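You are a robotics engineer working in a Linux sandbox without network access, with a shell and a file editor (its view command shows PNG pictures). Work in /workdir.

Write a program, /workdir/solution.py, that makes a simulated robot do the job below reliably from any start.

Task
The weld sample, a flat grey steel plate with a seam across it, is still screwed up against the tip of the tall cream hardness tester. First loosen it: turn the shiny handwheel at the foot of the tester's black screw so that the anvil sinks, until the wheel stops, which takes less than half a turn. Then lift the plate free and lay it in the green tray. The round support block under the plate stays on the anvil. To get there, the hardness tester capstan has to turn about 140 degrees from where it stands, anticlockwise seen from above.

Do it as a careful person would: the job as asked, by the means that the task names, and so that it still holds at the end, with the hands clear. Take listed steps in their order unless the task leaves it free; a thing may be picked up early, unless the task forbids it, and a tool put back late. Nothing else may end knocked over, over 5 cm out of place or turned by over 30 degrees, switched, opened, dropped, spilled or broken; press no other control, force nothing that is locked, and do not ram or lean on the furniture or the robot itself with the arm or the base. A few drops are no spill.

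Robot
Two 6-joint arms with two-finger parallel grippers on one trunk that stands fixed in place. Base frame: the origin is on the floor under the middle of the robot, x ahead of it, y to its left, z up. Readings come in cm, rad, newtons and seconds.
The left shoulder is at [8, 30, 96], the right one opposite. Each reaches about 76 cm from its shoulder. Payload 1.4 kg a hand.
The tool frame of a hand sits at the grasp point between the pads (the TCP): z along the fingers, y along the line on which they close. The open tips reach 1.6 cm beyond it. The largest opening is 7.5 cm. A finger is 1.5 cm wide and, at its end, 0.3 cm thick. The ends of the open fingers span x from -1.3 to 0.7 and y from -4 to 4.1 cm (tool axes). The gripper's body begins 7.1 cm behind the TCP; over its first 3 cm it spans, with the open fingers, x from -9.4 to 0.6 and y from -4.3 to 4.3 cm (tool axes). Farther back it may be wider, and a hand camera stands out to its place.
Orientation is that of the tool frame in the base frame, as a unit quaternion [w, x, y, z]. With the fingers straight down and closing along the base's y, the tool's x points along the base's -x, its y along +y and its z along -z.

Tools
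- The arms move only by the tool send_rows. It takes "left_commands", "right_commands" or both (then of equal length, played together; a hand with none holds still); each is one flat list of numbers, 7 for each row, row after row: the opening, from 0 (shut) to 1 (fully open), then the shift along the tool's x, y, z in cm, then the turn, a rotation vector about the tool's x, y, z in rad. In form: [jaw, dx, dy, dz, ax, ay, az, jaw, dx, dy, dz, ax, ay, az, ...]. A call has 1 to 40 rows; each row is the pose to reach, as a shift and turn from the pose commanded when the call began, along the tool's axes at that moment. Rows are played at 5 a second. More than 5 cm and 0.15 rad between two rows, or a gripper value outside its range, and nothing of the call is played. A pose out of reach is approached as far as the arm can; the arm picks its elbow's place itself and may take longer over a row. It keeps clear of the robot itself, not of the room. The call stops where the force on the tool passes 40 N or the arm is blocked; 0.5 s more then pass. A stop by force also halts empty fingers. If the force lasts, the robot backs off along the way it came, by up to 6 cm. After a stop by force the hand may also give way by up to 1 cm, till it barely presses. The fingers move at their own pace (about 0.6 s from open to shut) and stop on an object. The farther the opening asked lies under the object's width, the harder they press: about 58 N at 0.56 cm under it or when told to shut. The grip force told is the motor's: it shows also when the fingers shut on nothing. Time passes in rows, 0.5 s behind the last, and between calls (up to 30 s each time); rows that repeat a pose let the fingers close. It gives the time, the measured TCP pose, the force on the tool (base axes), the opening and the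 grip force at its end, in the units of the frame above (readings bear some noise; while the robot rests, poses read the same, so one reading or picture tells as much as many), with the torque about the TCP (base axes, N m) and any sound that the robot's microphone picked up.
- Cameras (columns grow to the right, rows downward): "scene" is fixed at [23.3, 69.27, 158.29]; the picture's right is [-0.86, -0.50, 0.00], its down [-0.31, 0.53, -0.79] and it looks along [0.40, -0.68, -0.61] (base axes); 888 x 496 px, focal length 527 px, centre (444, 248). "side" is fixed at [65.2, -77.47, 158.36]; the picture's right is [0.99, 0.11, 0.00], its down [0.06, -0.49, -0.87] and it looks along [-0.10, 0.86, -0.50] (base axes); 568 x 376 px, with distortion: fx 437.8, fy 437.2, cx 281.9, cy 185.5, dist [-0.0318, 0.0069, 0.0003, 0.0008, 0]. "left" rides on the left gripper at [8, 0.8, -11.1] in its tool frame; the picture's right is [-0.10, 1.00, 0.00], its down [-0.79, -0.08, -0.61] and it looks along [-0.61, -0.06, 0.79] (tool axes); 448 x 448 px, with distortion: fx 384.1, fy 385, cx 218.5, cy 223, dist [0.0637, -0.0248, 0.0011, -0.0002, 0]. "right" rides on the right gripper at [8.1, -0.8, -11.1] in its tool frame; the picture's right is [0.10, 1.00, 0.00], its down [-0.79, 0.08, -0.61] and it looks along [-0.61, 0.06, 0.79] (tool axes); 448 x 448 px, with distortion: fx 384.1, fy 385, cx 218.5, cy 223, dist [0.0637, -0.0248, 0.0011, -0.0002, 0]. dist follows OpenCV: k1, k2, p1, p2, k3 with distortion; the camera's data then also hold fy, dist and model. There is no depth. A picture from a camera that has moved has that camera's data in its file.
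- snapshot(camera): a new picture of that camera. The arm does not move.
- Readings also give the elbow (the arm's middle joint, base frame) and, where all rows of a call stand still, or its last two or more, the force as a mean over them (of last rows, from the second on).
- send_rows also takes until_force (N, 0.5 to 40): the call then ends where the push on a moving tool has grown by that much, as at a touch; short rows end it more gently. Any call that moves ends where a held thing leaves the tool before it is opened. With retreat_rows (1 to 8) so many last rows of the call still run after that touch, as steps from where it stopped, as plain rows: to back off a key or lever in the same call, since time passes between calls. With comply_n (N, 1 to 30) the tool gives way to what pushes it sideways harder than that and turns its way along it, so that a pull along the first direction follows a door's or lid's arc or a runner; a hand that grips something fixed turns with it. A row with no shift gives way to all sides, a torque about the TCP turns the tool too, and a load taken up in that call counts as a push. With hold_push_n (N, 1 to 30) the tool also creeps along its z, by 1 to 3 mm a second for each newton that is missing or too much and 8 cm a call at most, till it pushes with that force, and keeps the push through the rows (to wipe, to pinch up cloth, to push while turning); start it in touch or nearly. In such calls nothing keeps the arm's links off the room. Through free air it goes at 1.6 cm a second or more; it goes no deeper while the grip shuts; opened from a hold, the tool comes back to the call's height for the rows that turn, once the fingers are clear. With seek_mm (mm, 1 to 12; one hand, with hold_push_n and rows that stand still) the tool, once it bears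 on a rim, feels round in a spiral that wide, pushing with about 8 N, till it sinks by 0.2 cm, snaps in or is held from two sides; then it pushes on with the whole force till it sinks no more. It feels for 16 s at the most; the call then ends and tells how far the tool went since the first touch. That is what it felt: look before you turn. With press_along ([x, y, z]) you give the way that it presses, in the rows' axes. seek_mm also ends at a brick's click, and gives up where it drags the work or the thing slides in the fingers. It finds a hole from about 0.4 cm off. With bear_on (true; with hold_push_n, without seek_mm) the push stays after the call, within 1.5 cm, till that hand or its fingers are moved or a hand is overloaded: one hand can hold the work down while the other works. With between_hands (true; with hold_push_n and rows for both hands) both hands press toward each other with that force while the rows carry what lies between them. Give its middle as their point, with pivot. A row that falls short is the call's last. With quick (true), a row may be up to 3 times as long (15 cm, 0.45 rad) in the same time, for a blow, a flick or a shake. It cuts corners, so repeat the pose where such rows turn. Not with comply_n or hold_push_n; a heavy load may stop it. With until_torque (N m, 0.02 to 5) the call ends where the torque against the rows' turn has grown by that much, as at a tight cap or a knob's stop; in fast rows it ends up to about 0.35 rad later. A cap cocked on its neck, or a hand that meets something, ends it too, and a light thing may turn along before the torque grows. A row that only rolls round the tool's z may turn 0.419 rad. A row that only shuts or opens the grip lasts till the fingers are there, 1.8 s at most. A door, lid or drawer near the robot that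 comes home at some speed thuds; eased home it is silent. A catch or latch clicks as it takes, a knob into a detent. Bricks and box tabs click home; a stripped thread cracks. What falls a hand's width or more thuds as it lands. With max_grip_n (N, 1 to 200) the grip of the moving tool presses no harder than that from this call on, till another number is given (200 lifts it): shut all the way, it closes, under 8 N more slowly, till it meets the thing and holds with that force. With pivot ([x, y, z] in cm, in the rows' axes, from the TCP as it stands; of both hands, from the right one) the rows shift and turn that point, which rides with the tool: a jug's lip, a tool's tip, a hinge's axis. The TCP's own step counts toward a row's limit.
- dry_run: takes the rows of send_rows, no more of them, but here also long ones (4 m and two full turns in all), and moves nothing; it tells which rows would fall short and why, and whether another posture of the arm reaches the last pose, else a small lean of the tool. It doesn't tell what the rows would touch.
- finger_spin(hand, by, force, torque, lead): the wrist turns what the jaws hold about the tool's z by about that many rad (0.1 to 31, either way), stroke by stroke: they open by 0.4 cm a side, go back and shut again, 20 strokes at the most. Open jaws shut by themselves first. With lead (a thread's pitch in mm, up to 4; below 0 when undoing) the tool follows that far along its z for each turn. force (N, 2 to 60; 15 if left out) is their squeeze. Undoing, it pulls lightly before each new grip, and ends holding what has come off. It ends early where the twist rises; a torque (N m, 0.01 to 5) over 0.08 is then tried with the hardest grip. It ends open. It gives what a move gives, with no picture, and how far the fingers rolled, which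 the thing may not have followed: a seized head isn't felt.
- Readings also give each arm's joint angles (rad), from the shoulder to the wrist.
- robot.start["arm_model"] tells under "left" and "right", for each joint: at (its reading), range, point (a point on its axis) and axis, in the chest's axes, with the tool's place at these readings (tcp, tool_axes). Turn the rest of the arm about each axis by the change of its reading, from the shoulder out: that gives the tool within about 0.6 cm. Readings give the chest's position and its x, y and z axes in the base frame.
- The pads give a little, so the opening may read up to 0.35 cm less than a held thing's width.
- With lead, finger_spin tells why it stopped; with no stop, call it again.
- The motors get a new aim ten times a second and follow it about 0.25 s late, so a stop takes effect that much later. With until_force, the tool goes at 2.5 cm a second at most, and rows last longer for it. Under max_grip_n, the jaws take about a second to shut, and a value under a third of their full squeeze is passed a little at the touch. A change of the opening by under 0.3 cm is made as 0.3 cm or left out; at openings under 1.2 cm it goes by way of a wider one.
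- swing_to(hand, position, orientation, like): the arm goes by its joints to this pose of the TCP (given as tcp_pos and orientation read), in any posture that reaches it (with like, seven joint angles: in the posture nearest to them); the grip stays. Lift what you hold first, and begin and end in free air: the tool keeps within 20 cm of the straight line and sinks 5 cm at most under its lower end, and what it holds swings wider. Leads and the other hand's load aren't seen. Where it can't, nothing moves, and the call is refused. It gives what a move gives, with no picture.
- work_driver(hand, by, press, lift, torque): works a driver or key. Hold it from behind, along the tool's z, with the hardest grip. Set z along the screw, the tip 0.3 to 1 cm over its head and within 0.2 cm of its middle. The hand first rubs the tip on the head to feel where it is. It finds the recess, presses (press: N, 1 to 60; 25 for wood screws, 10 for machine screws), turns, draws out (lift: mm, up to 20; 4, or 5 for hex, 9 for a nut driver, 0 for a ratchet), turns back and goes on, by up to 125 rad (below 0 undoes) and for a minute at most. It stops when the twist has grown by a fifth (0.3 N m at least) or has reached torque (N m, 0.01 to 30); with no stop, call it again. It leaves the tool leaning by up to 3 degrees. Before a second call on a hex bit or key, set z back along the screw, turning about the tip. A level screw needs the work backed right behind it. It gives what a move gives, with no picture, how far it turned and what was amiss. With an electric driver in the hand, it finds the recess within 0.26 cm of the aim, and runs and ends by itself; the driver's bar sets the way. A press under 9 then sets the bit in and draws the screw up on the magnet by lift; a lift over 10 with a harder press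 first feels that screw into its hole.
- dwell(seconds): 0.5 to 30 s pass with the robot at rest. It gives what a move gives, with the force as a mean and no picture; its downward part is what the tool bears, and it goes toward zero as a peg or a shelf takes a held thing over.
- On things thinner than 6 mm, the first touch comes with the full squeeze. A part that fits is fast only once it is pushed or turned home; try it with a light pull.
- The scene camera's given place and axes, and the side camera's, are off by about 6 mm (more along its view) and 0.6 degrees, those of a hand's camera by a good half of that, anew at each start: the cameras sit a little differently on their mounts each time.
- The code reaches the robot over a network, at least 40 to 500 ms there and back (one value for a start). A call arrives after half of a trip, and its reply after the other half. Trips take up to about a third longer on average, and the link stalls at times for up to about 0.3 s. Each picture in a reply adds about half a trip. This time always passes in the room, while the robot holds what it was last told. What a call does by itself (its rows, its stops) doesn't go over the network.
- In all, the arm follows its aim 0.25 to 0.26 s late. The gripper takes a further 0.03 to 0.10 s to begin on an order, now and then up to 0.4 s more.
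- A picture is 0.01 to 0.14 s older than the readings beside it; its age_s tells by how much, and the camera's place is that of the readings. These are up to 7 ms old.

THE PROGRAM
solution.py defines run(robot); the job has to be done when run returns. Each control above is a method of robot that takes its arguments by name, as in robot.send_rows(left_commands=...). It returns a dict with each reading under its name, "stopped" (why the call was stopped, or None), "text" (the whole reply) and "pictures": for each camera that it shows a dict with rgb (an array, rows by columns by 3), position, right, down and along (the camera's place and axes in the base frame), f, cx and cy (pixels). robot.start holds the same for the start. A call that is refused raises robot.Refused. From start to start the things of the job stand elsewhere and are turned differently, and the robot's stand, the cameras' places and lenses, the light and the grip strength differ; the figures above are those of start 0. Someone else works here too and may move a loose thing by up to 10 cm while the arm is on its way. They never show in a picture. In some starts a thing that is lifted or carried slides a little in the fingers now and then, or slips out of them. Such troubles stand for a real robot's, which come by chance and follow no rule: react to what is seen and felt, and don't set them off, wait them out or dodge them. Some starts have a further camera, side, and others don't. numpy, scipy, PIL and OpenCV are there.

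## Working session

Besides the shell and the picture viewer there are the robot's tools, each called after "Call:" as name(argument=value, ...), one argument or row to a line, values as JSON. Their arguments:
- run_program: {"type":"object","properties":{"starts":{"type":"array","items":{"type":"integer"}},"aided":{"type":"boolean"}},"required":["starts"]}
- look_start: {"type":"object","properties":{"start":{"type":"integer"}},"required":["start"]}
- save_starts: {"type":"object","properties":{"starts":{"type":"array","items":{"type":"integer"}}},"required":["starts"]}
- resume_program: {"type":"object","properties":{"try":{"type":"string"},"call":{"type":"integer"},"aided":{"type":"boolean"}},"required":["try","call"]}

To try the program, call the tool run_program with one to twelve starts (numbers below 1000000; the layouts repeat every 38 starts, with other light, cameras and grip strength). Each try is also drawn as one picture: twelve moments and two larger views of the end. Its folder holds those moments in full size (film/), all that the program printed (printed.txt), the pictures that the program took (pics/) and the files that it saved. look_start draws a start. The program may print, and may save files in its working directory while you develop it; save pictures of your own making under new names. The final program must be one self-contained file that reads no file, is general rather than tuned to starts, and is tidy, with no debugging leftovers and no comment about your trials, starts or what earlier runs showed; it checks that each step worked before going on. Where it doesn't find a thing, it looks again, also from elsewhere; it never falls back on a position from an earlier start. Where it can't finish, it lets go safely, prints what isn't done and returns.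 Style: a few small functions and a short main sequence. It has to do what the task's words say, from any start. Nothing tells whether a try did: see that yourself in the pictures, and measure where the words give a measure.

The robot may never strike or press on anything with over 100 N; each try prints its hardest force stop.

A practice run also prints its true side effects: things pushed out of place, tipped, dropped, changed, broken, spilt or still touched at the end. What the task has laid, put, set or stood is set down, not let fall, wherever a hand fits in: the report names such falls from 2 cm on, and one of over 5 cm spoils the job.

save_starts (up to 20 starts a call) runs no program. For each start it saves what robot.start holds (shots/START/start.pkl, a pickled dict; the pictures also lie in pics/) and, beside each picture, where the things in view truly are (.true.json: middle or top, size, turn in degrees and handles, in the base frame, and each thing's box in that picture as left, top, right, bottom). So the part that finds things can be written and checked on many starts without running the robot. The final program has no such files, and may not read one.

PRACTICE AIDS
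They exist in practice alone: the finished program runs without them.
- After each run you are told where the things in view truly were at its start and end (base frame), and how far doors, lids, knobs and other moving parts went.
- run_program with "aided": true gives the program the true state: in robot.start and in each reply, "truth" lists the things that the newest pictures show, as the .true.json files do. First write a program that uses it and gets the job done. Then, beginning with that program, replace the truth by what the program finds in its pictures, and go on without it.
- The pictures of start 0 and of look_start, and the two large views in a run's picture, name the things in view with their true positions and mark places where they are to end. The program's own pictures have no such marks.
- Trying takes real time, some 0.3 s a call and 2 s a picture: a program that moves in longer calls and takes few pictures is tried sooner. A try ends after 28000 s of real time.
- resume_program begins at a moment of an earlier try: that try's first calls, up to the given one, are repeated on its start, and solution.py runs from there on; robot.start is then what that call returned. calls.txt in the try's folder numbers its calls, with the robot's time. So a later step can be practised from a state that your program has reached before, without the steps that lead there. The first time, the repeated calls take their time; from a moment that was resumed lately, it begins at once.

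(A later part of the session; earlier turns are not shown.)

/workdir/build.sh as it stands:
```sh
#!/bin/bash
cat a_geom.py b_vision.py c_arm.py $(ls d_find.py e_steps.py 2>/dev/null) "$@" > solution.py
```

```bash
cd /workdir && ls runs/046_start26/film; cat c_arm.py; cat dbg.py
```

```text
00_0s.png
01_1s.png
02_14s.png
03_27s.png
04_40s.png
05_51s.png
06_65s.png
07_77s.png
08_92s.png
09_149s.png
10_214s.png
11_239s.png


# ---------------------------------------------------------------- arms

class Arm:
    """One arm. `read` is the tool's pose as the motors tell it, `T` as it truly is, `aim` as last commanded."""

    JOINTS = [0, 1, 3, 4, 5, 6]
    STIFFNESS = np.array([80, 80, 80, 10, 10, 10])                      # N m / rad
    FRICTION = np.array([0.007, 0.012, 0.012, 0.008, 0.008, 0.008])     # rad by which a joint trails
    WRIST = shift(-4.4, 0, -24)                                         # most of the play lies here

    def __init__(self, robot, side):
        self.robot, self.side, start = robot, side, robot.start
        model = start['arm_model'][side]
        self.zero, self.limits, self.points, axes = (np.array(model[k])[self.JOINTS] for k in ('at', 'range', 'point', 'axis'))
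        self.axes = axes / norm(axes, axis=1, keepdims=True)
        self.chest = pose(start['chest position'], np.array(start['chest axes']).T)
        self.tcp = pose(model['tcp'], Rotation.from_matrix(np.array(model['tool_axes']).T).as_matrix())
        self.shoulder = at(self.chest, self.points[1])
        self.take(start)
        self.aim = self.home = self.read
        self.given_mount = inv(self.read) @ camera_pose(start['pictures'][side])
        self.mount = true_mount(start['pictures'][side], self.given_mount)
        self.opening, self.error, self.aim_known = FULL_OPENING, np.zeros(6), True

    def take(self, reply):
        orientation = Rotation.from_quat(np.roll(reply[self.side + '_orientation'], -1))
        self.read = pose(reply[self.side + '_tcp_pos'], orientation.as_matrix())
        self.width = reply[self.side + '_width']
        self.joints = np.array(reply[self.side + '_joint angles'])[self.JOINTS]

    @property
    def T(self):
        return moved(self.read @ self.WRIST, self.error) @ inv(self.WRIST)

    def forward(self, joints):
        """Tool pose and Jacobian."""
        T, axes, points = self.chest, [], []
        for axis, point, turn in zip(self.axes, self.points, joints - self.zero):
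            axes.append(T[:3, :3] @ axis)
            points.append(at(T, point))
            T = T @ turned_about(point, rotation(axis * turn))
        T = T @ self.tcp
        return T, np.c_[np.cross(axes, T[:3, 3] - points), axes].T

    def inverse(self, T, joints):
        """Joint angles for a pose as read, and how far they miss it."""
        weights = np.array([1, 1, 1, 20, 20, 20])
        for _ in range(30):
            reached, J = self.forward(joints)
            miss, J = gap(reached, T) * weights, J * weights[:, None]
            if norm(miss) < 0.02:
                break
            step = np.linalg.solve(J.T @ J + np.eye(6), J.T @ miss)
            joints = np.clip(joints + step * min(1, 0.5 / np.abs(step).max()), *self.limits.T)
        return joints, norm(miss)

    def as_read(self, T):
        return moved(T @ self.WRIST, -self.error) @ inv(self.WRIST)

    def sag(self, joints, load):
        """By how much the joints give way to a load (N) in the hand."""
        return self.forward(joints)[1][2] * load / 100 / self.STIFFNESS

    def margin(self, T, load=0.0):
        """How far the joints stay from their limits and the elbow from its full stretch (rad); below 0 is out of reach."""
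        joints, miss = self.inverse(self.as_read(T), self.zero)
        joints = joints + self.sag(joints, load)
        return min(joints[2] - 0.65, *(joints - self.limits[:, 0]), *(self.limits[:, 1] - joints)) - miss

    def first_easy(self, poses, load=0.0, enough=0.07):
        """The first of the poses that is reached with ease, else the easiest."""
        return best(((T, self.margin(T, load)) for T in poses), enough)[0]

    def eased(self, T):
        """T with the fingers leaned away from the shoulder as far as it takes to reach it with ease."""
        axis = np.cross(T[:3, 3] - self.shoulder, [0, 0, 1])
        return self.first_easy([moved(T, np.r_[0, 0, 0, axis / norm(axis) * lean]) for lean in np.arange(0, 0.6, 0.05)])

    def play(self, aims, **options):
        """Send poses as rows. Returns why the call was stopped, if it was; the robot then aims at about where it stood."""
        rows = [[self.opening / FULL_OPENING, *gap(np.eye(4), inv(self.aim) @ aim)] for aim in aims]
        reply = self.robot.send_rows(**{self.side + '_commands': np.ravel(rows).tolist()}, **options)
        self.take(reply)
        self.aim = aims[-1]
        if reply['stopped']:
            sunk = self.sag(self.joints, PLATE_WEIGHT * (self.holds_plate() and self.T[2, 3] > BENCH + 4))
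            self.aim = moved(self.read, gap(self.forward(self.joints)[0], self.forward(self.joints + sunk)[0]))
            self.aim_known = False
        return reply['stopped']

    def follow(self, poses, load=0.0, trim=0.0, free=False, **options):
        """Go through true poses, leading the joints by their friction and by their sag under a load (N).

        Tells whether the move ran to its end. If that end is `free` of any touch, a miss there shows a misjudged aim.
        """
        joints, lead, aims = self.inverse(self.read, self.joints)[0], 0, [self.aim]
        for T, weight in zip(poses, np.broadcast_to(load, len(poses))):
            last, joints = joints, self.inverse(self.as_read(T), joints)[0]
            lead = np.clip(lead + 2 * (joints - last), -self.FRICTION, self.FRICTION)
            led = np.clip(joints + lead + self.sag(joints, weight) + trim, *self.limits.T)
            aims += line(aims[-1], self.forward(led)[0], 4.8, 0.145)
        for first in range(1, len(aims), 40):
            if self.play(aims[first:first + 40], **options):
                return False
        miss = gap(self.forward(joints)[0], self.read)
        if free and (norm(miss[:3]) > 2 or not self.aim_known):
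            self.aim, self.aim_known = moved(self.aim, miss), True
        return True

    def go(self, *targets, step=2.5, **options):
        corners = [self.T, *targets]
        return self.follow([T for A, B in zip(corners, targets) for T in line(A, B, step)], **options)

    def fly(self, *targets, **options):
        """Go to a place in free air."""
        return self.go(*targets, free=True, **options)

    def leave(self, *targets):
        """Back out from between things, and more slowly if that is stopped."""
        if not any(self.fly(*targets, step=step) for step in (1, 0.5, 0.3)):
            raise Unfinished(f'the {self.side} hand is caught')

    def settle(self, *targets, step=2.5, tolerance=0.25):
        """Go to the targets one by one, and take out after each what the joints' friction leaves."""
        trim = 0
        for k, T in enumerate(targets + targets[-1:] * 3):
            if k >= len(targets) and norm(gap(self.T, T)[:3]) < tolerance:
                break
            self.go(T, step=step, trim=trim)
            trim = trim + 0.4 * (self.inverse(self.as_read(T), self.joints)[0] - self.inverse(self.read, self.joints)[0])

    def park(self):
        self.error = np.zeros(6)
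        self.fly(self.eased(shift(-6, np.copysign(6, self.shoulder[1]), 14) @ self.home))

    def grip(self, opening, **options):
        self.opening = opening
        self.play([self.aim], **options)

    def holds_plate(self):
        return self.opening == 0 and abs(self.width - PLATE_WIDTH) < 0.5

    def view(self):
        """Picture of the hand's camera with the fingers left out."""
        view = View(self.robot.snapshot(camera=self.side)['pictures'][self.side], on_hand=True)
        self.read = view.T @ inv(self.given_mount)
        view.T = self.T @ self.mount
        finger = np.array([(0.5, 0, 1.7), (0.5, 0.4, 1.7), (-0.9, 0, 1.7), (0.7, 2.2, -4), (0.7, 2.5, -6.5), (0.7, 0, -6.5),
                           (-9.4, 0, -6.5)]) + [0, self.width / 2, 0]
        for part in finger, finger * [1, -1, 1], Box((-9, -4.5, -8), (0.7, 4.5, -5.8)).corners:
            view.blank(at(self.T, part))
        return view

    def correct(self, seen, true):
        """A thing that lies at `true` was seen at `seen`: put the difference down to the arm."""
        self.error = gap(self.read @ self.WRIST, true @ inv(seen) @ self.T @ self.WRIST)


def nearest(arms, point):
    return min(arms, key=lambda arm: norm(arm.shoulder - point))


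import pickle,sys
np.set_printoptions(precision=1,suppress=True,linewidth=200)
LOG=[]
def ypr(R):
    e=Rotation.from_matrix(R[:3,:3]).as_euler('ZYZ',degrees=True);e[1]-=90;return e.round()
def draw(view,shape,T,k=1):
    im=view.rgb[...,::-1].copy();im[view.free==0]=im[view.free==0]//2+[40,0,0]
    im=cv2.resize(im,None,fx=k,fy=k,interpolation=cv2.INTER_CUBIC)
    P,uv,n=shape.outline(view,T)
    for q in uv[view.sees(uv)]: cv2.circle(im,tuple(np.round(q*k+(k-1)/2).astype(int)),1,(0,0,255),-1)
    return im
def truth(r,name):
    for t in r.get('truth',[]):
        if t['name']==name: return t
def tell(r):
    o=[]
    for t in r.get('truth',[]):
        if t['name']=='weld sample': o+=['plate',t['centre'],t['yaw'],t['tilt']]
        if t['name']=='hardness tester capstan': o+=['peg',round(270-t['now'],1)]
        if t['name']=='tested tray': o+=['tray',t['centre'][:2],t['yaw']]
    print('    truth',*o)
class Spy:
    def __init__(s,robot): s.robot=robot;s.start=robot.start;s.Refused=robot.Refused;s.last=robot.start;s.n=0
    def send_rows(s,**k): s.n+=1;s.last=s.robot.send_rows(**k);s.rows=max(len(v) for n,v in k.items() if n.endswith('commands'))//7;return s.last
    def snapshot(s,**k): s.n+=1;s.shot=s.robot.snapshot(**k);return s.shot
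def snap(robot,cam='scene'):
    r=robot.snapshot(camera=cam);tell(r);return r
_follow,_grip,_view,_fit,_correct=Arm.follow,Arm.grip,Arm.view,fit,Arm.correct
def d_follow(s,poses,*a,**k):
    ok=_follow(s,poses,*a,**k);r=s.robot.last;st=r['stopped'];g=gap(s.read,s.aim)
    snd=[l[:60] for l in r['text'].split('\n') if not l.startswith(('left','right','chest','clock','truth','stop'))]
    if s.holds_plate():
        dq=s.inverse(s.aim,s.joints)[0]-s.inverse(s.read,s.joints)[0];u=s.sag(s.joints,1);snd+=['load %.1f'%(dq@u/(u@u))]
    if len(poses)<=2 and not st and not snd:
        if s.T[2,3]>117 and s.opening: print('  ~',*(gap(poses[-1],s.T)[1:3]*10).round().astype(int),end='')
        if len(poses)==1 or s.T[2,3]>117: return ok
    print(f"#{s.robot.n} {s.side[0]}{s.robot.rows}",s.T[:3,3],ypr(s.T),'e',gap(poses[-1],s.T)[:3],'lag %.1f'%norm(g[:3]),'F',np.array(r[s.side+'_ft_force']).round(),'w',s.width,'sl %.2f'%(s.joints[2]-.24),(st or '').replace('stopped in row','STOP').replace(' hand)',')')[:72],*snd)
    return ok
def d_grip(s,w,**k):
    if s.opening==0: snap(s.robot)
    _grip(s,w,**k);r=s.robot.last;print(f"#{s.robot.n} grip",w,s.width,r[s.side+'_gripper_force'],(r['stopped'] or '')[:80])
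def d_view(s):
    v=_view(s);v.reply=s.robot.shot;v.n=s.robot.n;return v
_fp=fit_plate
def fit_plate(view,guess,*a):
    if a: return _fp(view,guess,*a)
    return d_fit(view,PLATE,[guess],done=_fp(view,guess))
def d_fit(view,shape,guesses,*a,done=None,**k):
    if shape is PLATE and done is None: return _fit(view,shape,guesses,*a,**k)
    T,f=done or _fit(view,shape,guesses,*a,**k);m=shift(*shape.middle);g=gap(guesses[0]@m,T@m);n=getattr(view,'n',0)
    print(f'#{n} fit %.2f'%f,g[:3],np.degrees(g[3:]))
    cv2.imwrite(f'fit{n:03d}.png',draw(view,shape,T))
    if hasattr(view,'reply'):
        LOG.append(dict(n=n,reply=view.reply,cam=view.T,free=np.packbits(view.free),guesses=guesses,T=T,share=f,parts=len(shape.parts)));pickle.dump(LOG,open('log.pkl','wb'))
    return T,f
Arm.follow,Arm.grip,Arm.view,fit=d_follow,d_grip,d_view,d_fit

_peg,_find,_plan,_edge,_run=peg_contrast,find,plan,spot_edge,run
def peg_contrast(view,T,A):
    c=_peg(view,T,A);print('  view',A[c.argmax()],'%.2f'%c.max());return c
_rw=read_wheel
def read_wheel(left,*a):
    r=_rw(left,*a);t=truth(left.robot.shot,'hardness tester capstan');print('PEG',r,'true',t and round(270-t['now'],1));return r
ROBOT=[]
def find(name,spot,enough,*views):
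    last=[]
    def sp(v):
        T,sh=spot(v);last[:]=[v]
        if 'edge' in name: print('edge',np.array(T),'%.2f'%sh);return T,sh
        if name=='plate' or sh<=enough:
            print('  spot',name,getattr(v,'n',''),'%.2f'%sh,T is not None and T[:2,3],T is not None and round(heading(T[:,0])))
            if T is not None and name=='plate': cv2.imwrite(f'spot{getattr(v,"n",ROBOT[0].n):03d}.png',draw(v,PLATE,T))
        if name=='plate' and hasattr(v,'reply'):
            LOG.append(dict(n=v.n,reply=v.reply,cam=v.T,free=np.packbits(v.free),guesses=[],T=T,share=sh,parts=0));pickle.dump(LOG,open('log.pkl','wb'))
        return T,sh
    T=_find(name,sp,enough,*views)
    if 'edge' not in name: print('FOUND',name,T[:2,3],round(heading(T[:,0])),end='');tell(getattr(last[0],'reply',ROBOT[0].shot))
    return T
def plan(*a):
    r=_plan(*a)
    if r.arm: print('PLAN %.0f'%r.cost,r.arm.side,r.pitch,r.plate[:2,3],round(heading(r.plate[:,0])))
    return r
_match=match_tray
def match_tray(view,tray):
    if not hasattr(view,'n') or sys._getframe(1).f_code.co_name=='<genexpr>': return _match(view,tray)
    T,o=_match(view,tray);print('#%d match %.2f'%(view.n,o),(inv(tray)@T)[:2,3],round(heading((inv(tray)@T)[:,0]),1),end='');tell(view.reply)
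    im=draw(view,TRAY,T);im[green(view)>0,1]+=25;cv2.imwrite(f'fit{view.n:03d}.png',im)
    LOG.append(dict(n=view.n,reply=view.reply,cam=view.T,free=np.packbits(view.free),guesses=[tray],T=T,share=o,parts=2));pickle.dump(LOG,open('log.pkl','wb'))
    return T,o
_sight=sight_tray
def sight_tray(arm,held,tray,again):
    robot=arm.robot;A=arm.T;r=_sight(arm,held,tray,again);g=gap(A,arm.T);print('sight',r[1],g[:3],np.degrees(g[3:]))
    v=View(robot.shot['pictures'][arm.side]) if arm.side in robot.shot['pictures'] else None
    if v: v.T=arm.T@arm.mount;cv2.imwrite(f'sight{robot.n:03d}.png',draw(v,TRAY,r[0]))
    return r
_tm=true_mount
def true_mount(p,m):
    r=_tm(p,m);print('mount',(10*gap(m,r)[:3]).round());return r
def run(robot):
    robot=Spy(robot);ROBOT.append(robot)
    try: _run(robot)
    finally: snap(robot)
    print(' '*3000)
```

```bash
cd /workdir; python - <<'E'
import cv2,numpy as np
a=[cv2.imread(f'runs/046_start26/film/{n}.png') for n in ('06_65s','07_77s')]
b=[cv2.imread(f'runs/046_start26/pics/{n}.png') for n in ('042_left','044_left')]
print(a[0].shape,b[0].shape)
top=np.vstack(a)
r=np.vstack([cv2.resize(x,(a[0].shape[0],a[0].shape[0])) for x in b])
cv2.imwrite('v/s26.png',np.hstack([top,r]))
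E
```

```text
(400, 640, 3) (448, 448, 3)
```

View /workdir/v/s26.png

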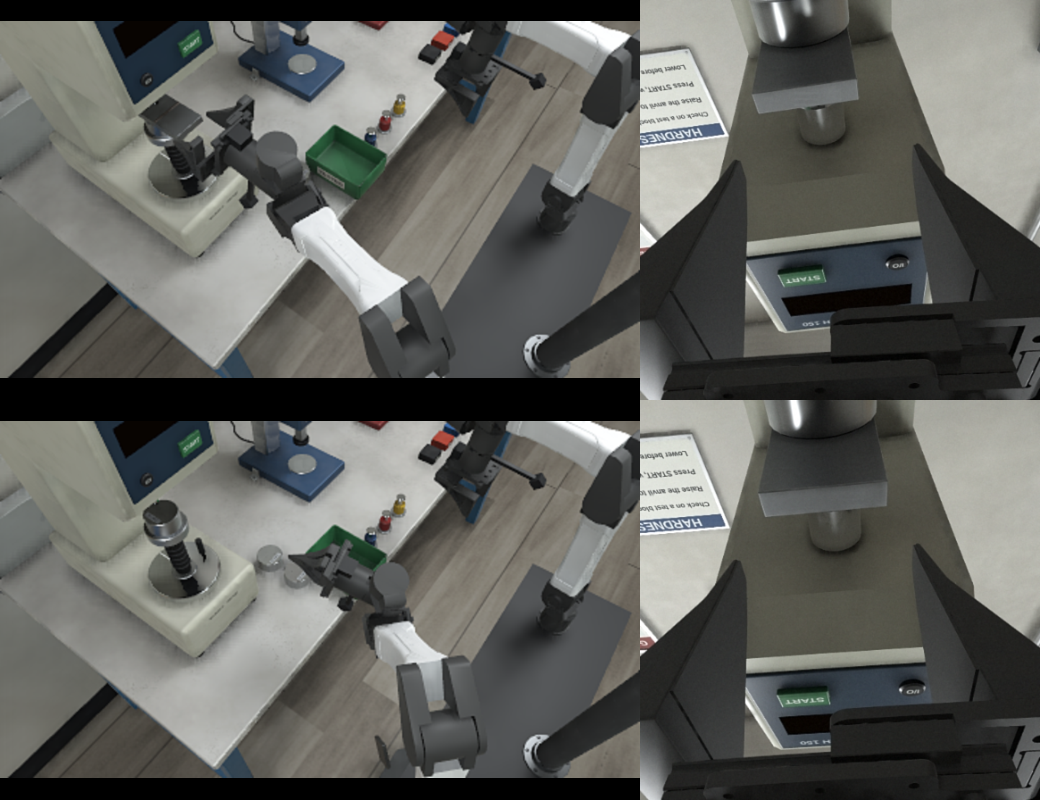

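```bash
cd /workdir && ./build.sh dbg.py && cat show.sh brief.sh
```

```text
#!/bin/bash
sed -e 's/stopped in row/STOP/' -e 's/([a-z]* hand): //' -e 's/(the readings.*//' -e 's/plate \[7[27].0, [0-9]*.0, 11[89].[0-9]\] -\?180.0 0//' -e 's/peg 270.0 pl/pl/' -e 's/  */ /g' -e 's/\[ /[/g' -e 's/\. / /g' -e 's/\.\]/]/g' runs/$1/printed.txt | cut -c1-${2:-150}
#!/bin/bash
# brief.sh run : only the decisive lines after the wheel phase
./show.sh $1 ${2:-130} | sed -n '/^FOUND tray/,$p' | grep -vE '^#[0-9]+ [lr][0-9]+ .*sl [0-9.-]+ $|grip (7.5|6.35)|^FOUND tray|grip 0 [0-9.]+ [0-9]\.[0-9] |^#[0-9]+ [lr][12] .*load|^ truth *$' | sed -e 's/ F \[[^]]*\]//' -e 's/; the comm.*//' -e 's/the held thing left the tool/LOST/' -e 's/ tray \[.*//' -e 's/ truth peg [0-9.]*$//'
```

Call:
run_program(
  starts=[26],
  aided=true,
)

```text
start 26: the program ran to its end; ended at 214 s after 129 calls; force stops 0; side effects: none; picture: runs/047_start26/film.png
truly, at the start (base frame, cm): hardness tester capstan middle [74.1, 15.1, 100.2], turned to 140.4 degrees (shut 0.0, open 1260.0); weld sample middle [72.0, 15.0, 119.2], turned -180.0 degrees; tested tray inside top [52.9, -14.2, 86.4], turned 179.0 degrees; spring plunger middle [52.2, -31.0, 87.8], turned -90.0 degrees; red plunger pin middle [52.2, -31.0, 90.4], slid to -0.0 (shut 0.0, open 1.8); spring plunger middle [52.2, -24.0, 87.8], turned -90.0 degrees; blue plunger pin middle [52.2, -24.0, 90.4], slid to -0.0 (shut 0.0, open 1.8); spring plunger middle [52.2, -38.0, 87.8], turned -90.0 degrees; yellow plunger pin middle [52.2, -38.0, 90.4], slid to -0.0 (shut 0.0, open 1.8); tested tray middle [52.9, -14.2, 89.0], turned 179.0 degrees; hardness test block middle [60.7, -5.0, 87.5], turned -90.0 degrees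; rubber test block middle [56.2, -62.0, 87.2], turned -90.0 degrees; hardness test block middle [69.2, -5.0, 87.5], turned -90.0 degrees; hardness tester anvil middle [74.2, 15.0, 108.3], slid to 0.39 (shut 0.0, open 3.5); rubber test block middle [56.2, -69.5, 87.2], turned -90.0 degrees; spring tester power button middle [78.4, -32.8, 107.5], slid to -0.0 (shut 0.0, open 0.3)
truly, at the end (base frame, cm): hardness tester capstan middle [74.2, 14.9, 100.2], turned to -0.0 degrees (shut 0.0, open 1260.0); weld sample middle [53.1, -14.3, 87.2], turned 176.0 degrees; tested tray inside top [52.6, -13.6, 86.4], turned 175.0 degrees; yellow plunger pin middle [52.2, -38.0, 90.4], slid to -0.0 (shut 0.0, open 1.8); red plunger pin middle [52.2, -31.0, 90.4], slid to -0.0 (shut 0.0, open 1.8); spring plunger middle [52.2, -38.0, 87.8], turned -90.0 degrees; spring plunger middle [52.2, -31.0, 87.8], turned -90.0 degrees; blue plunger pin middle [52.2, -24.0, 90.4], slid to -0.0 (shut 0.0, open 1.8); spring plunger middle [52.2, -24.0, 87.8], turned -90.0 degrees; tested tray middle [52.6, -13.6, 89.0], turned 175.0 degrees; rubber test block middle [56.2, -62.0, 87.2], turned -90.0 degrees; rubber test block middle [56.2, -69.5, 87.2], turned -90.0 degrees; hardness test block middle [60.7, -5.0, 87.5], turned -90.0 degrees
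truly, parts that move: hardness tester capstan turns from 0 (shut) to 1260 (open) degrees: 140.4 at the start, -0 to 140.4 on the way, -0 at the end; red plunger pin slides from 0 (shut) to 18 (open) mm: -0 at the start, -0 to -0 on the way, -0 at the end; blue plunger pin slides from 0 (shut) to 18 (open) mm: -0 at the start, -0 to -0 on the way, -0 at the end; yellow plunger pin slides from 0 (shut) to 18 (open) mm: -0 at the start, -0 to -0 on the way, -0 at the end; hardness tester anvil slides from 0 (shut) to 35 (open) mm: 3.9 at the start, -0 to 3.9 on the way, -0 at the end; spring tester power button slides from 0 (shut) to 3 (open) mm: -0 at the start, -0 to -0 on the way, -0 at the end; spring tester zero button slides from 0 (shut) to 3 (open) mm: -0 at the start, -0 to -0 on the way, -0 at the end; hardness tester power button slides from 0 (shut) to 3 (open) mm: -0 at the start, -0 to -0 on the way, -0 at the end
```

```bash
cd /workdir && ./show.sh 047_start26 200 | sed -n '/^FOUND tray/,$p' | head -90
```

```text
FOUND tray [52.9 -14.6] -1 truth peg 270.0 tray [52.9, -14.2] 179.0
PLAN 3 right 60 [51.5 2.9] 15
#33 l10 [57.9 14.9 118.5] [-0 -12 0] e [0 -0 -0.4] lag 0.7 F [-1 1 1] w 7.5 sl 1.55 
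#34 fit 0.66 [0 -1.7 1.5] [-1.2 -0.5 -1.8]
 ~ 2 3#36 fit 0.72 [0 0.1 -0.2] [-0.5 -0.1 -0.4]
 ~ 3 4 ~ -1 1 ~ 1 1 ~ -1 1 ~ 1 -3 ~ 1 2 ~ 1 1 ~ 1 0 ~ 0 1#46 l4 [70.9 15 119 ] [0 -12 0] e [-0 0.1 0.2] lag 1.0 F [-9 2 -3] w 7.5 sl 0.75 
#47 grip 0 5.97 53.1 
#49 l2 [51 2.3 87.8] [15 -6 -2] e [0.3 -0.4 1.4] lag 1.5 F [-1 0 4] w 5.97 sl 1.64 load -2.1
 truth plate [52.2, 2.5, 86.9] -165.0 2 tray [52.9, -14.2] 179.0
#51 grip 7.5 7.47 0.0 
#52 l16 [43.9 2.3 101 ] [15 -5 -2] e [-0.1 0.1 -0 ] lag 0.3 F [3 -3 -3] w 7.47 sl 1.85 
#53 l16 [33.6 36.1 102.8] [13 84 13] e [0 0.1 0.1] lag 0.2 F [-2 -2 -0] w 7.47 sl 1.24 
FOUND tray [52.9 -14.6] 0 truth plate [52.2, 2.5, 86.8] -165.0 0 tray [52.9, -14.2] 179.0
PLAN 0 right 60 [51.7 2.5] 15
#55 r16 [44 0.6 103.8] [17 58 3] e [0 0.2 -0.4] lag 0.2 F [-7 -6 -5] w 7.5 sl 0.63 
#56 r4 [46.4 0.8 95.1] [16 61 1] e [0 -0.3 -0.7] lag 0.2 F [2 2 2] w 7.5 sl 0.85 
#58 fit 0.87 [0.9 0.1 0.2] [-0.7 -0.2 -0.6]
#59 r3 [49.5 1.7 90.3] [15 60 -0] e [0.2 -0.2 -0.3] lag 0.4 F [-9 -6 -3] w 7.5 sl 0.71 
#60 fit 0.90 [0.1 -0.2 -0 ] [-0.2 -0.3 -0.3]
#63 r8 [50.9 2.1 87.6] [15 60 -0] e [0.2 -0.1 1.2] lag 2.2 F [1 3 9] w 7.49 sl 0.69 
#64 grip 0 5.98 52.9 
#65 r23 [52.8 3.2 102.9] [21 42 8] e [8.4 17.7 4.7] lag 0.0 F [0 -1 -0] w 0.0 sl 0.61 STOP 10 (right): the held thing left the tool; the commanded pose is now
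 truth plate [52.7, 2.6, 86.8] -169.0 0 tray [52.9, -14.2] 179.0
#67 grip 0 0.0 39.3 
 truth plate [52.7, 2.6, 86.8] -169.0 0 tray [52.9, -14.2] 179.0
#69 grip 6.35 6.38 0.0 
#71 grip 7.5 7.48 0.0 
#72 r9 [44.3 -17.7 100.9] [19 69 0] e [-0.1 -0.1 -0.1] lag 0.5 F [6 3 3] w 7.48 sl 1.03 
#73 match 0.97 [-0.8 0.3] -0.0 truth plate [52.7, 2.6, 86.8] -169.0 0 tray [52.9, -14.2] 179.0
#74 r9 [33.5 -36.2 102.3] [-18 84 -18] e [-0.2 0.1 -0.2] lag 0.6 F [4 2 -0] w 7.48 sl 1.27 
#75 r5 [36.9 -31.9 103.9] [-4 59 0] e [-0 0.2 -0.1] lag 0.1 F [2 -1 2] w 7.48 sl 1.54 
#77 r4 [37.3 -23.7 103.8] [12 60 -0] e [0.1 0.4 -0.1] lag 0.1 F [-4 -2 -2] w 7.48 sl 1.51 
#79 r4 [38.6 -15.2 103.8] [26 59 0] e [0.2 0.4 -0.1] lag 0.2 F [-4 -2 -4] w 7.48 sl 1.38 
#81 r9 [33.9 -36.2 102.4] [-16 84 -17] e [0.1 0.1 -0.1] lag 0.5 F [-7 3 -5] w 7.48 sl 1.26 
 spot plate 80 0.74 [53.5 2.9] 11
FOUND plate [53.5 2.9] 11 truth plate [52.7, 2.6, 86.8] -169.0 0 tray [52.9, -14.2] 179.0
FOUND tray [52.9 -14.6] 0 truth plate [52.7, 2.6, 86.8] -169.0 0 tray [52.9, -14.2] 179.0
PLAN 2 right 55 [53.5 2.9] 11
#83 r16 [44.4 1.5 103.4] [11 55 0] e [-0.1 0.3 -0 ] lag 0.2 F [-9 -8 -6] w 7.48 sl 0.65 
#84 r4 [47.4 1.8 95 ] [11 55 -0] e [0 0.1 -0.3] lag 0.7 F [-4 -3 2] w 7.48 sl 0.91 
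#85 fit 0.86 [-0.3 -0.4 0.2] [-0.7 -0.2 0.2]
#86 r3 [50.9 2.5 90.6] [12 54 1] e [0.2 0.2 0.2] lag 0.5 F [-6 -5 -0] w 7.48 sl 0.87 
#87 fit 0.37 [1.5 6 0.7] [2.1 1.2 4 ]
#88 r8 [50.9 2.6 98.2] [12 54 1] e [-0 0.1 0.2] lag 0.5 F [-5 -4 -3] w 7.48 sl 0.51 
#89 grip 7.5 7.48 0.1 
#90 r17 [33.9 -36.2 102.8] [-14 83 -14] e [0.1 0.1 0.3] lag 0.3 F [-4 2 -3] w 7.48 sl 1.25 
#91 r5 [37 -31.9 103.9] [-4 59 0] e [0 0.1 -0 ] lag 0.1 F [1 -0 0] w 7.48 sl 1.54 
#93 r4 [37.1 -23.8 103.7] [12 60 0] e [-0.1 0.3 -0.3] lag 0.3 F [-5 -3 -5] w 7.48 sl 1.52 
#95 r4 [38.3 -15.2 103.6] [26 60 -0] e [-0.1 0.3 -0.3] lag 0.4 F [-1 -2 -1] w 7.48 sl 1.39 
#97 r9 [34 -36.3 102.4] [-17 84 -17] e [0.2 -0 -0.1] lag 0.4 F [-4 2 -3] w 7.48 sl 1.25 
 spot plate 96 0.64 [56.1 9.9] 10
FOUND plate [56.1 9.9] 10 truth plate [55.4, 9.7, 86.8] -169.0 0 tray [52.9, -14.2] 179.0
FOUND tray [52.9 -14.6] 0 truth plate [55.4, 9.7, 86.8] -169.0 0 tray [52.9, -14.2] 179.0
PLAN 16 left 45 [56.1 9.9] 10
#99 l13 [45.2 7.9 102.1] [10 44 -0] e [0.1 0 0.5] lag 0.7 F [-1 2 -1] w 7.47 sl 1.24 
#100 l4 [48.6 8.8 94.2] [11 44 0] e [0 0.3 0.1] lag 1.1 F [-5 3 -1] w 7.47 sl 1.40 
#101 fit 0.84 [-0.1 0.5 -0.3] [-0.4 0.5 3.9]
#102 l3 [53 9.5 90.4] [10 44 -1] e [0.2 0.2 0.6] lag 0.8 F [-8 7 -1] w 7.47 sl 1.30 
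#104 fit 0.77 [-0.2 -0.3 0.1] [-0 -1.4 -0.4]
#109 l8 [55.1 10 87.4] [10 44 0] e [0.3 0.3 1.3] lag 2.3 F [-2 -2 9] w 7.47 sl 1.31 
#110 grip 0 5.99 53.2 
#111 l28 [44.5 -14.6 99.1] [-8 36 -12] e [0.1 -0 0.9] lag 5.4 F [-6 11 -9] w 5.96 sl 0.63 load 7.1
#112 match 0.94 [0.6 0.3] -3.6 truth plate [45.0, -15.0, 97.5] -180.0 10 tray [52.9, -14.2] 179.0
sight True [-0.4 -0.7 -0.5] [1.4 -0.5 1.6]
#113 l26 [52.3 -14.5 88.4] [-6 39 -8] e [0.2 0.1 0.9] lag 1.4 F [-1 1 3] w 5.97 sl 0.51 load -0.3
 truth plate [53.2, -14.4, 87.6] 177.0 7 tray [52.8, -13.8] 177.0
#115 grip 0 6.05 5.8 
#116 l1 [51.9 -14.1 88.3] [-5 40 -6] e [-0.4 0.4 -0.9] lag 2.4 F [-4 5 -4] w 6.05 sl 0.47 load 2.1
#117 l1 [51.9 -14.1 88.4] [-5 40 -6] e [-0.4 0.5 -0.8] lag 4.2 F [3 -4 -4] w 6.05 sl 0.46 load 4.7
#118 l1 [51.9 -14.1 88.4] [-5 40 -6] e [-0.4 0.5 -0.8] lag 4.9 F [-6 6 -6] w 6.05 sl 0.46 load 5.5
#119 l1 [52.1 -14.2 88.7] [-6 39 -7] e [-0.2 0.3 -0.5] lag 5.4 F [11 -16 -4] w 6.05 sl 0.46 load 5.9
#120 l1 [53.7 -15.7 93.1] [-8 33 -13] e [1.4 -1.1 3.9] lag 0.0 F [7 -9 2] w 4.67 sl 0.42 STOP 1 (left): the held thing left the tool; the commanded pose is now t
 truth plate [53.1, -14.3, 87.2] 176.0 0 tray [52.6, -13.6] 175.0
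#122 grip 6.35 6.37 0.0 
#123 l6 [53.6 -15.6 96.8] [-10 29 -16] e [0 0.1 -1.2] lag 1.7 F [8 -10 2] w 6.37 sl 0.51 
#124 grip 7.5 7.47 0.1 
#125 l11 [40.8 -2.5 100.8] [-45 68 -1] e [-0 0.1 -0.2] lag 0.3 F [-7 4 -4] w 7.47 sl 0.53 
#126 match 0.79 [-1.2 3 ] 0.0 truth plate [53.1, -14.3, 87.2] 176.0 0 tray [52.6, -13.6] 175.0
#127 l16 [33.5 36 102.8] [23 84 23] e [-0.1 -0 0.1] lag 0.4 F [-3 -2 -2] w 7.47 sl 1.25 
 truth plate [53.1, -14.3, 87.2] 176.0 0 tray [52.6, -13.6] 175.0
 
```

```bash
cd /workdir && for d in runs/0[2-4]*_start*; do if [ -f $d/printed.txt ]; then n=$(grep -c "left the tool" $d/printed.txt); if [ "$n" != 0 ]; then echo "$d: $(grep -h 'left the tool' $d/printed.txt | sed -e 's/ e \[.*STOP/ STOP/' -e 's/(the readings.*//' -e 's/  */ /g' | cut -c1-75 | tr '\n' '|')"; fi; fi; done
```

```text
runs/020_start10: #66 r29 [ 53. 7.5 103.4] [21. 40. 9.] STOP 9 (right): the held thing left t|#112 r1 [ 54.4 -15. 90.9] [85. 53. -3.] STOP 1 (right): the held thing left|
runs/020_start2: #110 r28 [53.7 -9.7 97.6] [ 5. 53. 6.] STOP 7 (right): the held thing left |#147 r2 [ 55.5 -37.4 91. ] [-1. 57. -0.] STOP 2 (right): the held thing lef|
runs/020_start5: #91 r27 [ 62.5 3.2 106. ] [19. 23. 6.] STOP 11 (right): the held thing left|
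runs/020_start9: #82 r24 [ 63.9 -8.3 102.4] [ 4. 29. 9.] STOP 9 (right): the held thing left|#155 r2 [62.1 -8.1 91.1] [-3. 42. 6.] STOP 2 (right): the held thing left t|
runs/021_start13: #69 r23 [ 60.5 -2.5 102.6] [17. 39. 5.] STOP 9 (right): the held thing left|
runs/021_start14: #103 r26 [ 59.1 2.5 102.2] [ 4. 37. 7.] STOP 12 (right): the held thing lef|
runs/021_start9: #74 r1 [ 62.9 -25.9 91.9] [-1. 53. 2.] STOP 1 (right): the held thing left |
runs/022_start14: #45 l40 [ 57.5 16.8 124.5] [ 3. -27. -6.] STOP 20 (left): the held thing le|#119 r1 [ 65.5 -17.1 91.9] [11. 42. 1.] STOP 1 (right): the held thing left|
runs/022_start16: #86 r24 [53.5 -8.7 98.3] [ 1. 53. 5.] STOP 8 (right): the held thing left t|#112 r25 [ 50.6 -18.3 102.8] [ 1. 42. 3.] STOP 19 (right): the held thing l|
runs/022_start3: #66 r26 [ 54.1 3.6 101.5] [20. 43. 8.] STOP 9 (right): the held thing left |
runs/022_start4: #64 r27 [ 53.3 -3. 100.2] [ 7. 49. 9.] STOP 8 (right): the held thing left |#102 r1 [ 52. -27.5 91.6] [-71. 58. 7.] STOP 1 (right): the held thing left|
runs/023_start0: #106 l1 [61.5 -7. 94.5] [-26. 37. -3.] STOP 1 (left): the held thing left t|
runs/024_start0: #95 l1 [59. 21.5 90.1] [ 1. 56. -2.] STOP 1 (left): the held thing left the|
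runs/024_start49: #65 r31 [ 53.5 -4. 103.2] [23. 38. 2.] STOP 18 (right): the held thing left|
runs/026_start52: #95 r25 [ 59.2 -8.7 104. ] [ 6. 33. 6.] STOP 19 (right): the held thing lef|
runs/029_start39: #49 l40 [ 50.1 5.8 121.2] [ 3. -29. -10.] STOP 18 (left): the held thing le|#84 r1 [ 59.3 -37.8 92. ] [-2. 48. -2.] STOP 1 (right): the held thing left|
runs/029_start50: #119 r1 [ 64. -13.3 94. ] [-1. 35. 3.] STOP 1 (right): the held thing left |
runs/030_start0: #85 l1 [61. -6.1 92.3] [-25. 39. -3.] STOP 1 (left): the held thing left th|
runs/030_start39: #50 l40 [ 51.9 -1. 110.1] [ 2. -13. -11.] STOP 25 (left): the held thing le|#78 r33 [ 56.2 -2.2 101.1] [ 8. 44. 10.] STOP 9 (right): the held thing lef|
runs/030_start50: #74 r23 [ 59.2 3.3 104.7] [ 5. 29. 11.] STOP 13 (right): the held thing lef|#126 l1 [56.7 4.6 92.6] [13. 44. -5.] STOP 1 (left): the held thing left th|
runs/030_start53: #68 r27 [ 60.5 4.2 105. ] [20. 29. 7.] STOP 10 (right): the held thing left|#110 r1 [ 64.8 -21.1 93.8] [ 1. 36. 3.] STOP 1 (right): the held thing left|
runs/030_start55: #82 r1 [ 65. -22.7 94.1] [-2. 34. 2.] STOP 1 (right): the held thing left t|
runs/037_start50: #102 r23 [ 56.9 -7.8 104.5] [ 1. 32. 7.] STOP 19 (right): the held thing le|
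runs/037_start79: #69 r25 [ 52.1 2.9 102.4] [21. 43. 9.] STOP 9 (right): the held thing left |#99 r26 [54.4 3.6 99.6] [19. 43. 5.] STOP 8 (right): the held thing left th|#128 r26 [ 54.5 3.6 102.4] [20. 41. 6.] STOP 9 (right): the held thing left|
runs/038_start50: #54 l30 [53.1 3.9 87.5] [ 3. -5. -4.] STOP 28 (left): the held thing left t|#83 r22 [ 59.5 1.7 103.2] [ 7. 36. 8.] STOP 9 (right): the held thing left |#123 r1 [ 63.3 -13.6 94.6] [ 0. 35. 4.] STOP 1 (right): the held thing left|
runs/038_start90: #90 r1 [ 64.4 -18.7 95.4] [ 1. 33. 4.] STOP 1 (right): the held thing left |
runs/041_start22: #88 r1 [ 33.5 -55.3 91.8] [-46. 37. 1.] STOP 1 (right): the held thing left|
runs/042_start0: #124 l2 [61.1 -8.3 96.3] [-28. 34. -4.] STOP 2 (left): the held thing left |
runs/043_start212: #72 r35 [ 58.5 -21.9 102.6] [-31. 47. 19.] STOP 10 (right): the held thing |#107 r35 [ 59.1 -23.6 101.5] [-23. 49. 9.] STOP 10 (right): the held thing |
runs/043_start51: #50 l2 [55.3 -0.1 88.4] [15. -3. -2.] STOP 2 (left): the held thing left th|#93 r1 [ 62.6 -21.1 94.1] [ 1. 40. 3.] STOP 1 (right): the held thing left |
runs/044_start212: #80 r1 [ 34.1 -54.6 91.2] [-45. 54. 1.] STOP 1 (right): the held thing left|
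runs/044_start49: #79 r1 [ 55.3 -22.2 90.3] [83. 58. -8.] STOP 1 (right): the held thing left|
runs/044_start50: #131 r1 [ 63.8 -13.9 93.5] [-0. 40. 4.] STOP 1 (right): the held thing left|
runs/044_start52: #68 r24 [ 59.8 -1.1 103.3] [ 6. 37. 9.] STOP 11 (right): the held thing lef|
runs/045_start90: #89 r1 [ 64.3 -18.4 95.1] [ 2. 34. 3.] STOP 1 (right): the held thing left |
runs/047_start26: #65 r23 [ 52.8 3.2 102.9] [21. 42. 8.] STOP 10 (right): the held thing left|#120 l1 [ 53.7 -15.7 93.1] [ -8. 33. -13.] STOP 1 (left): the held thing le|
```

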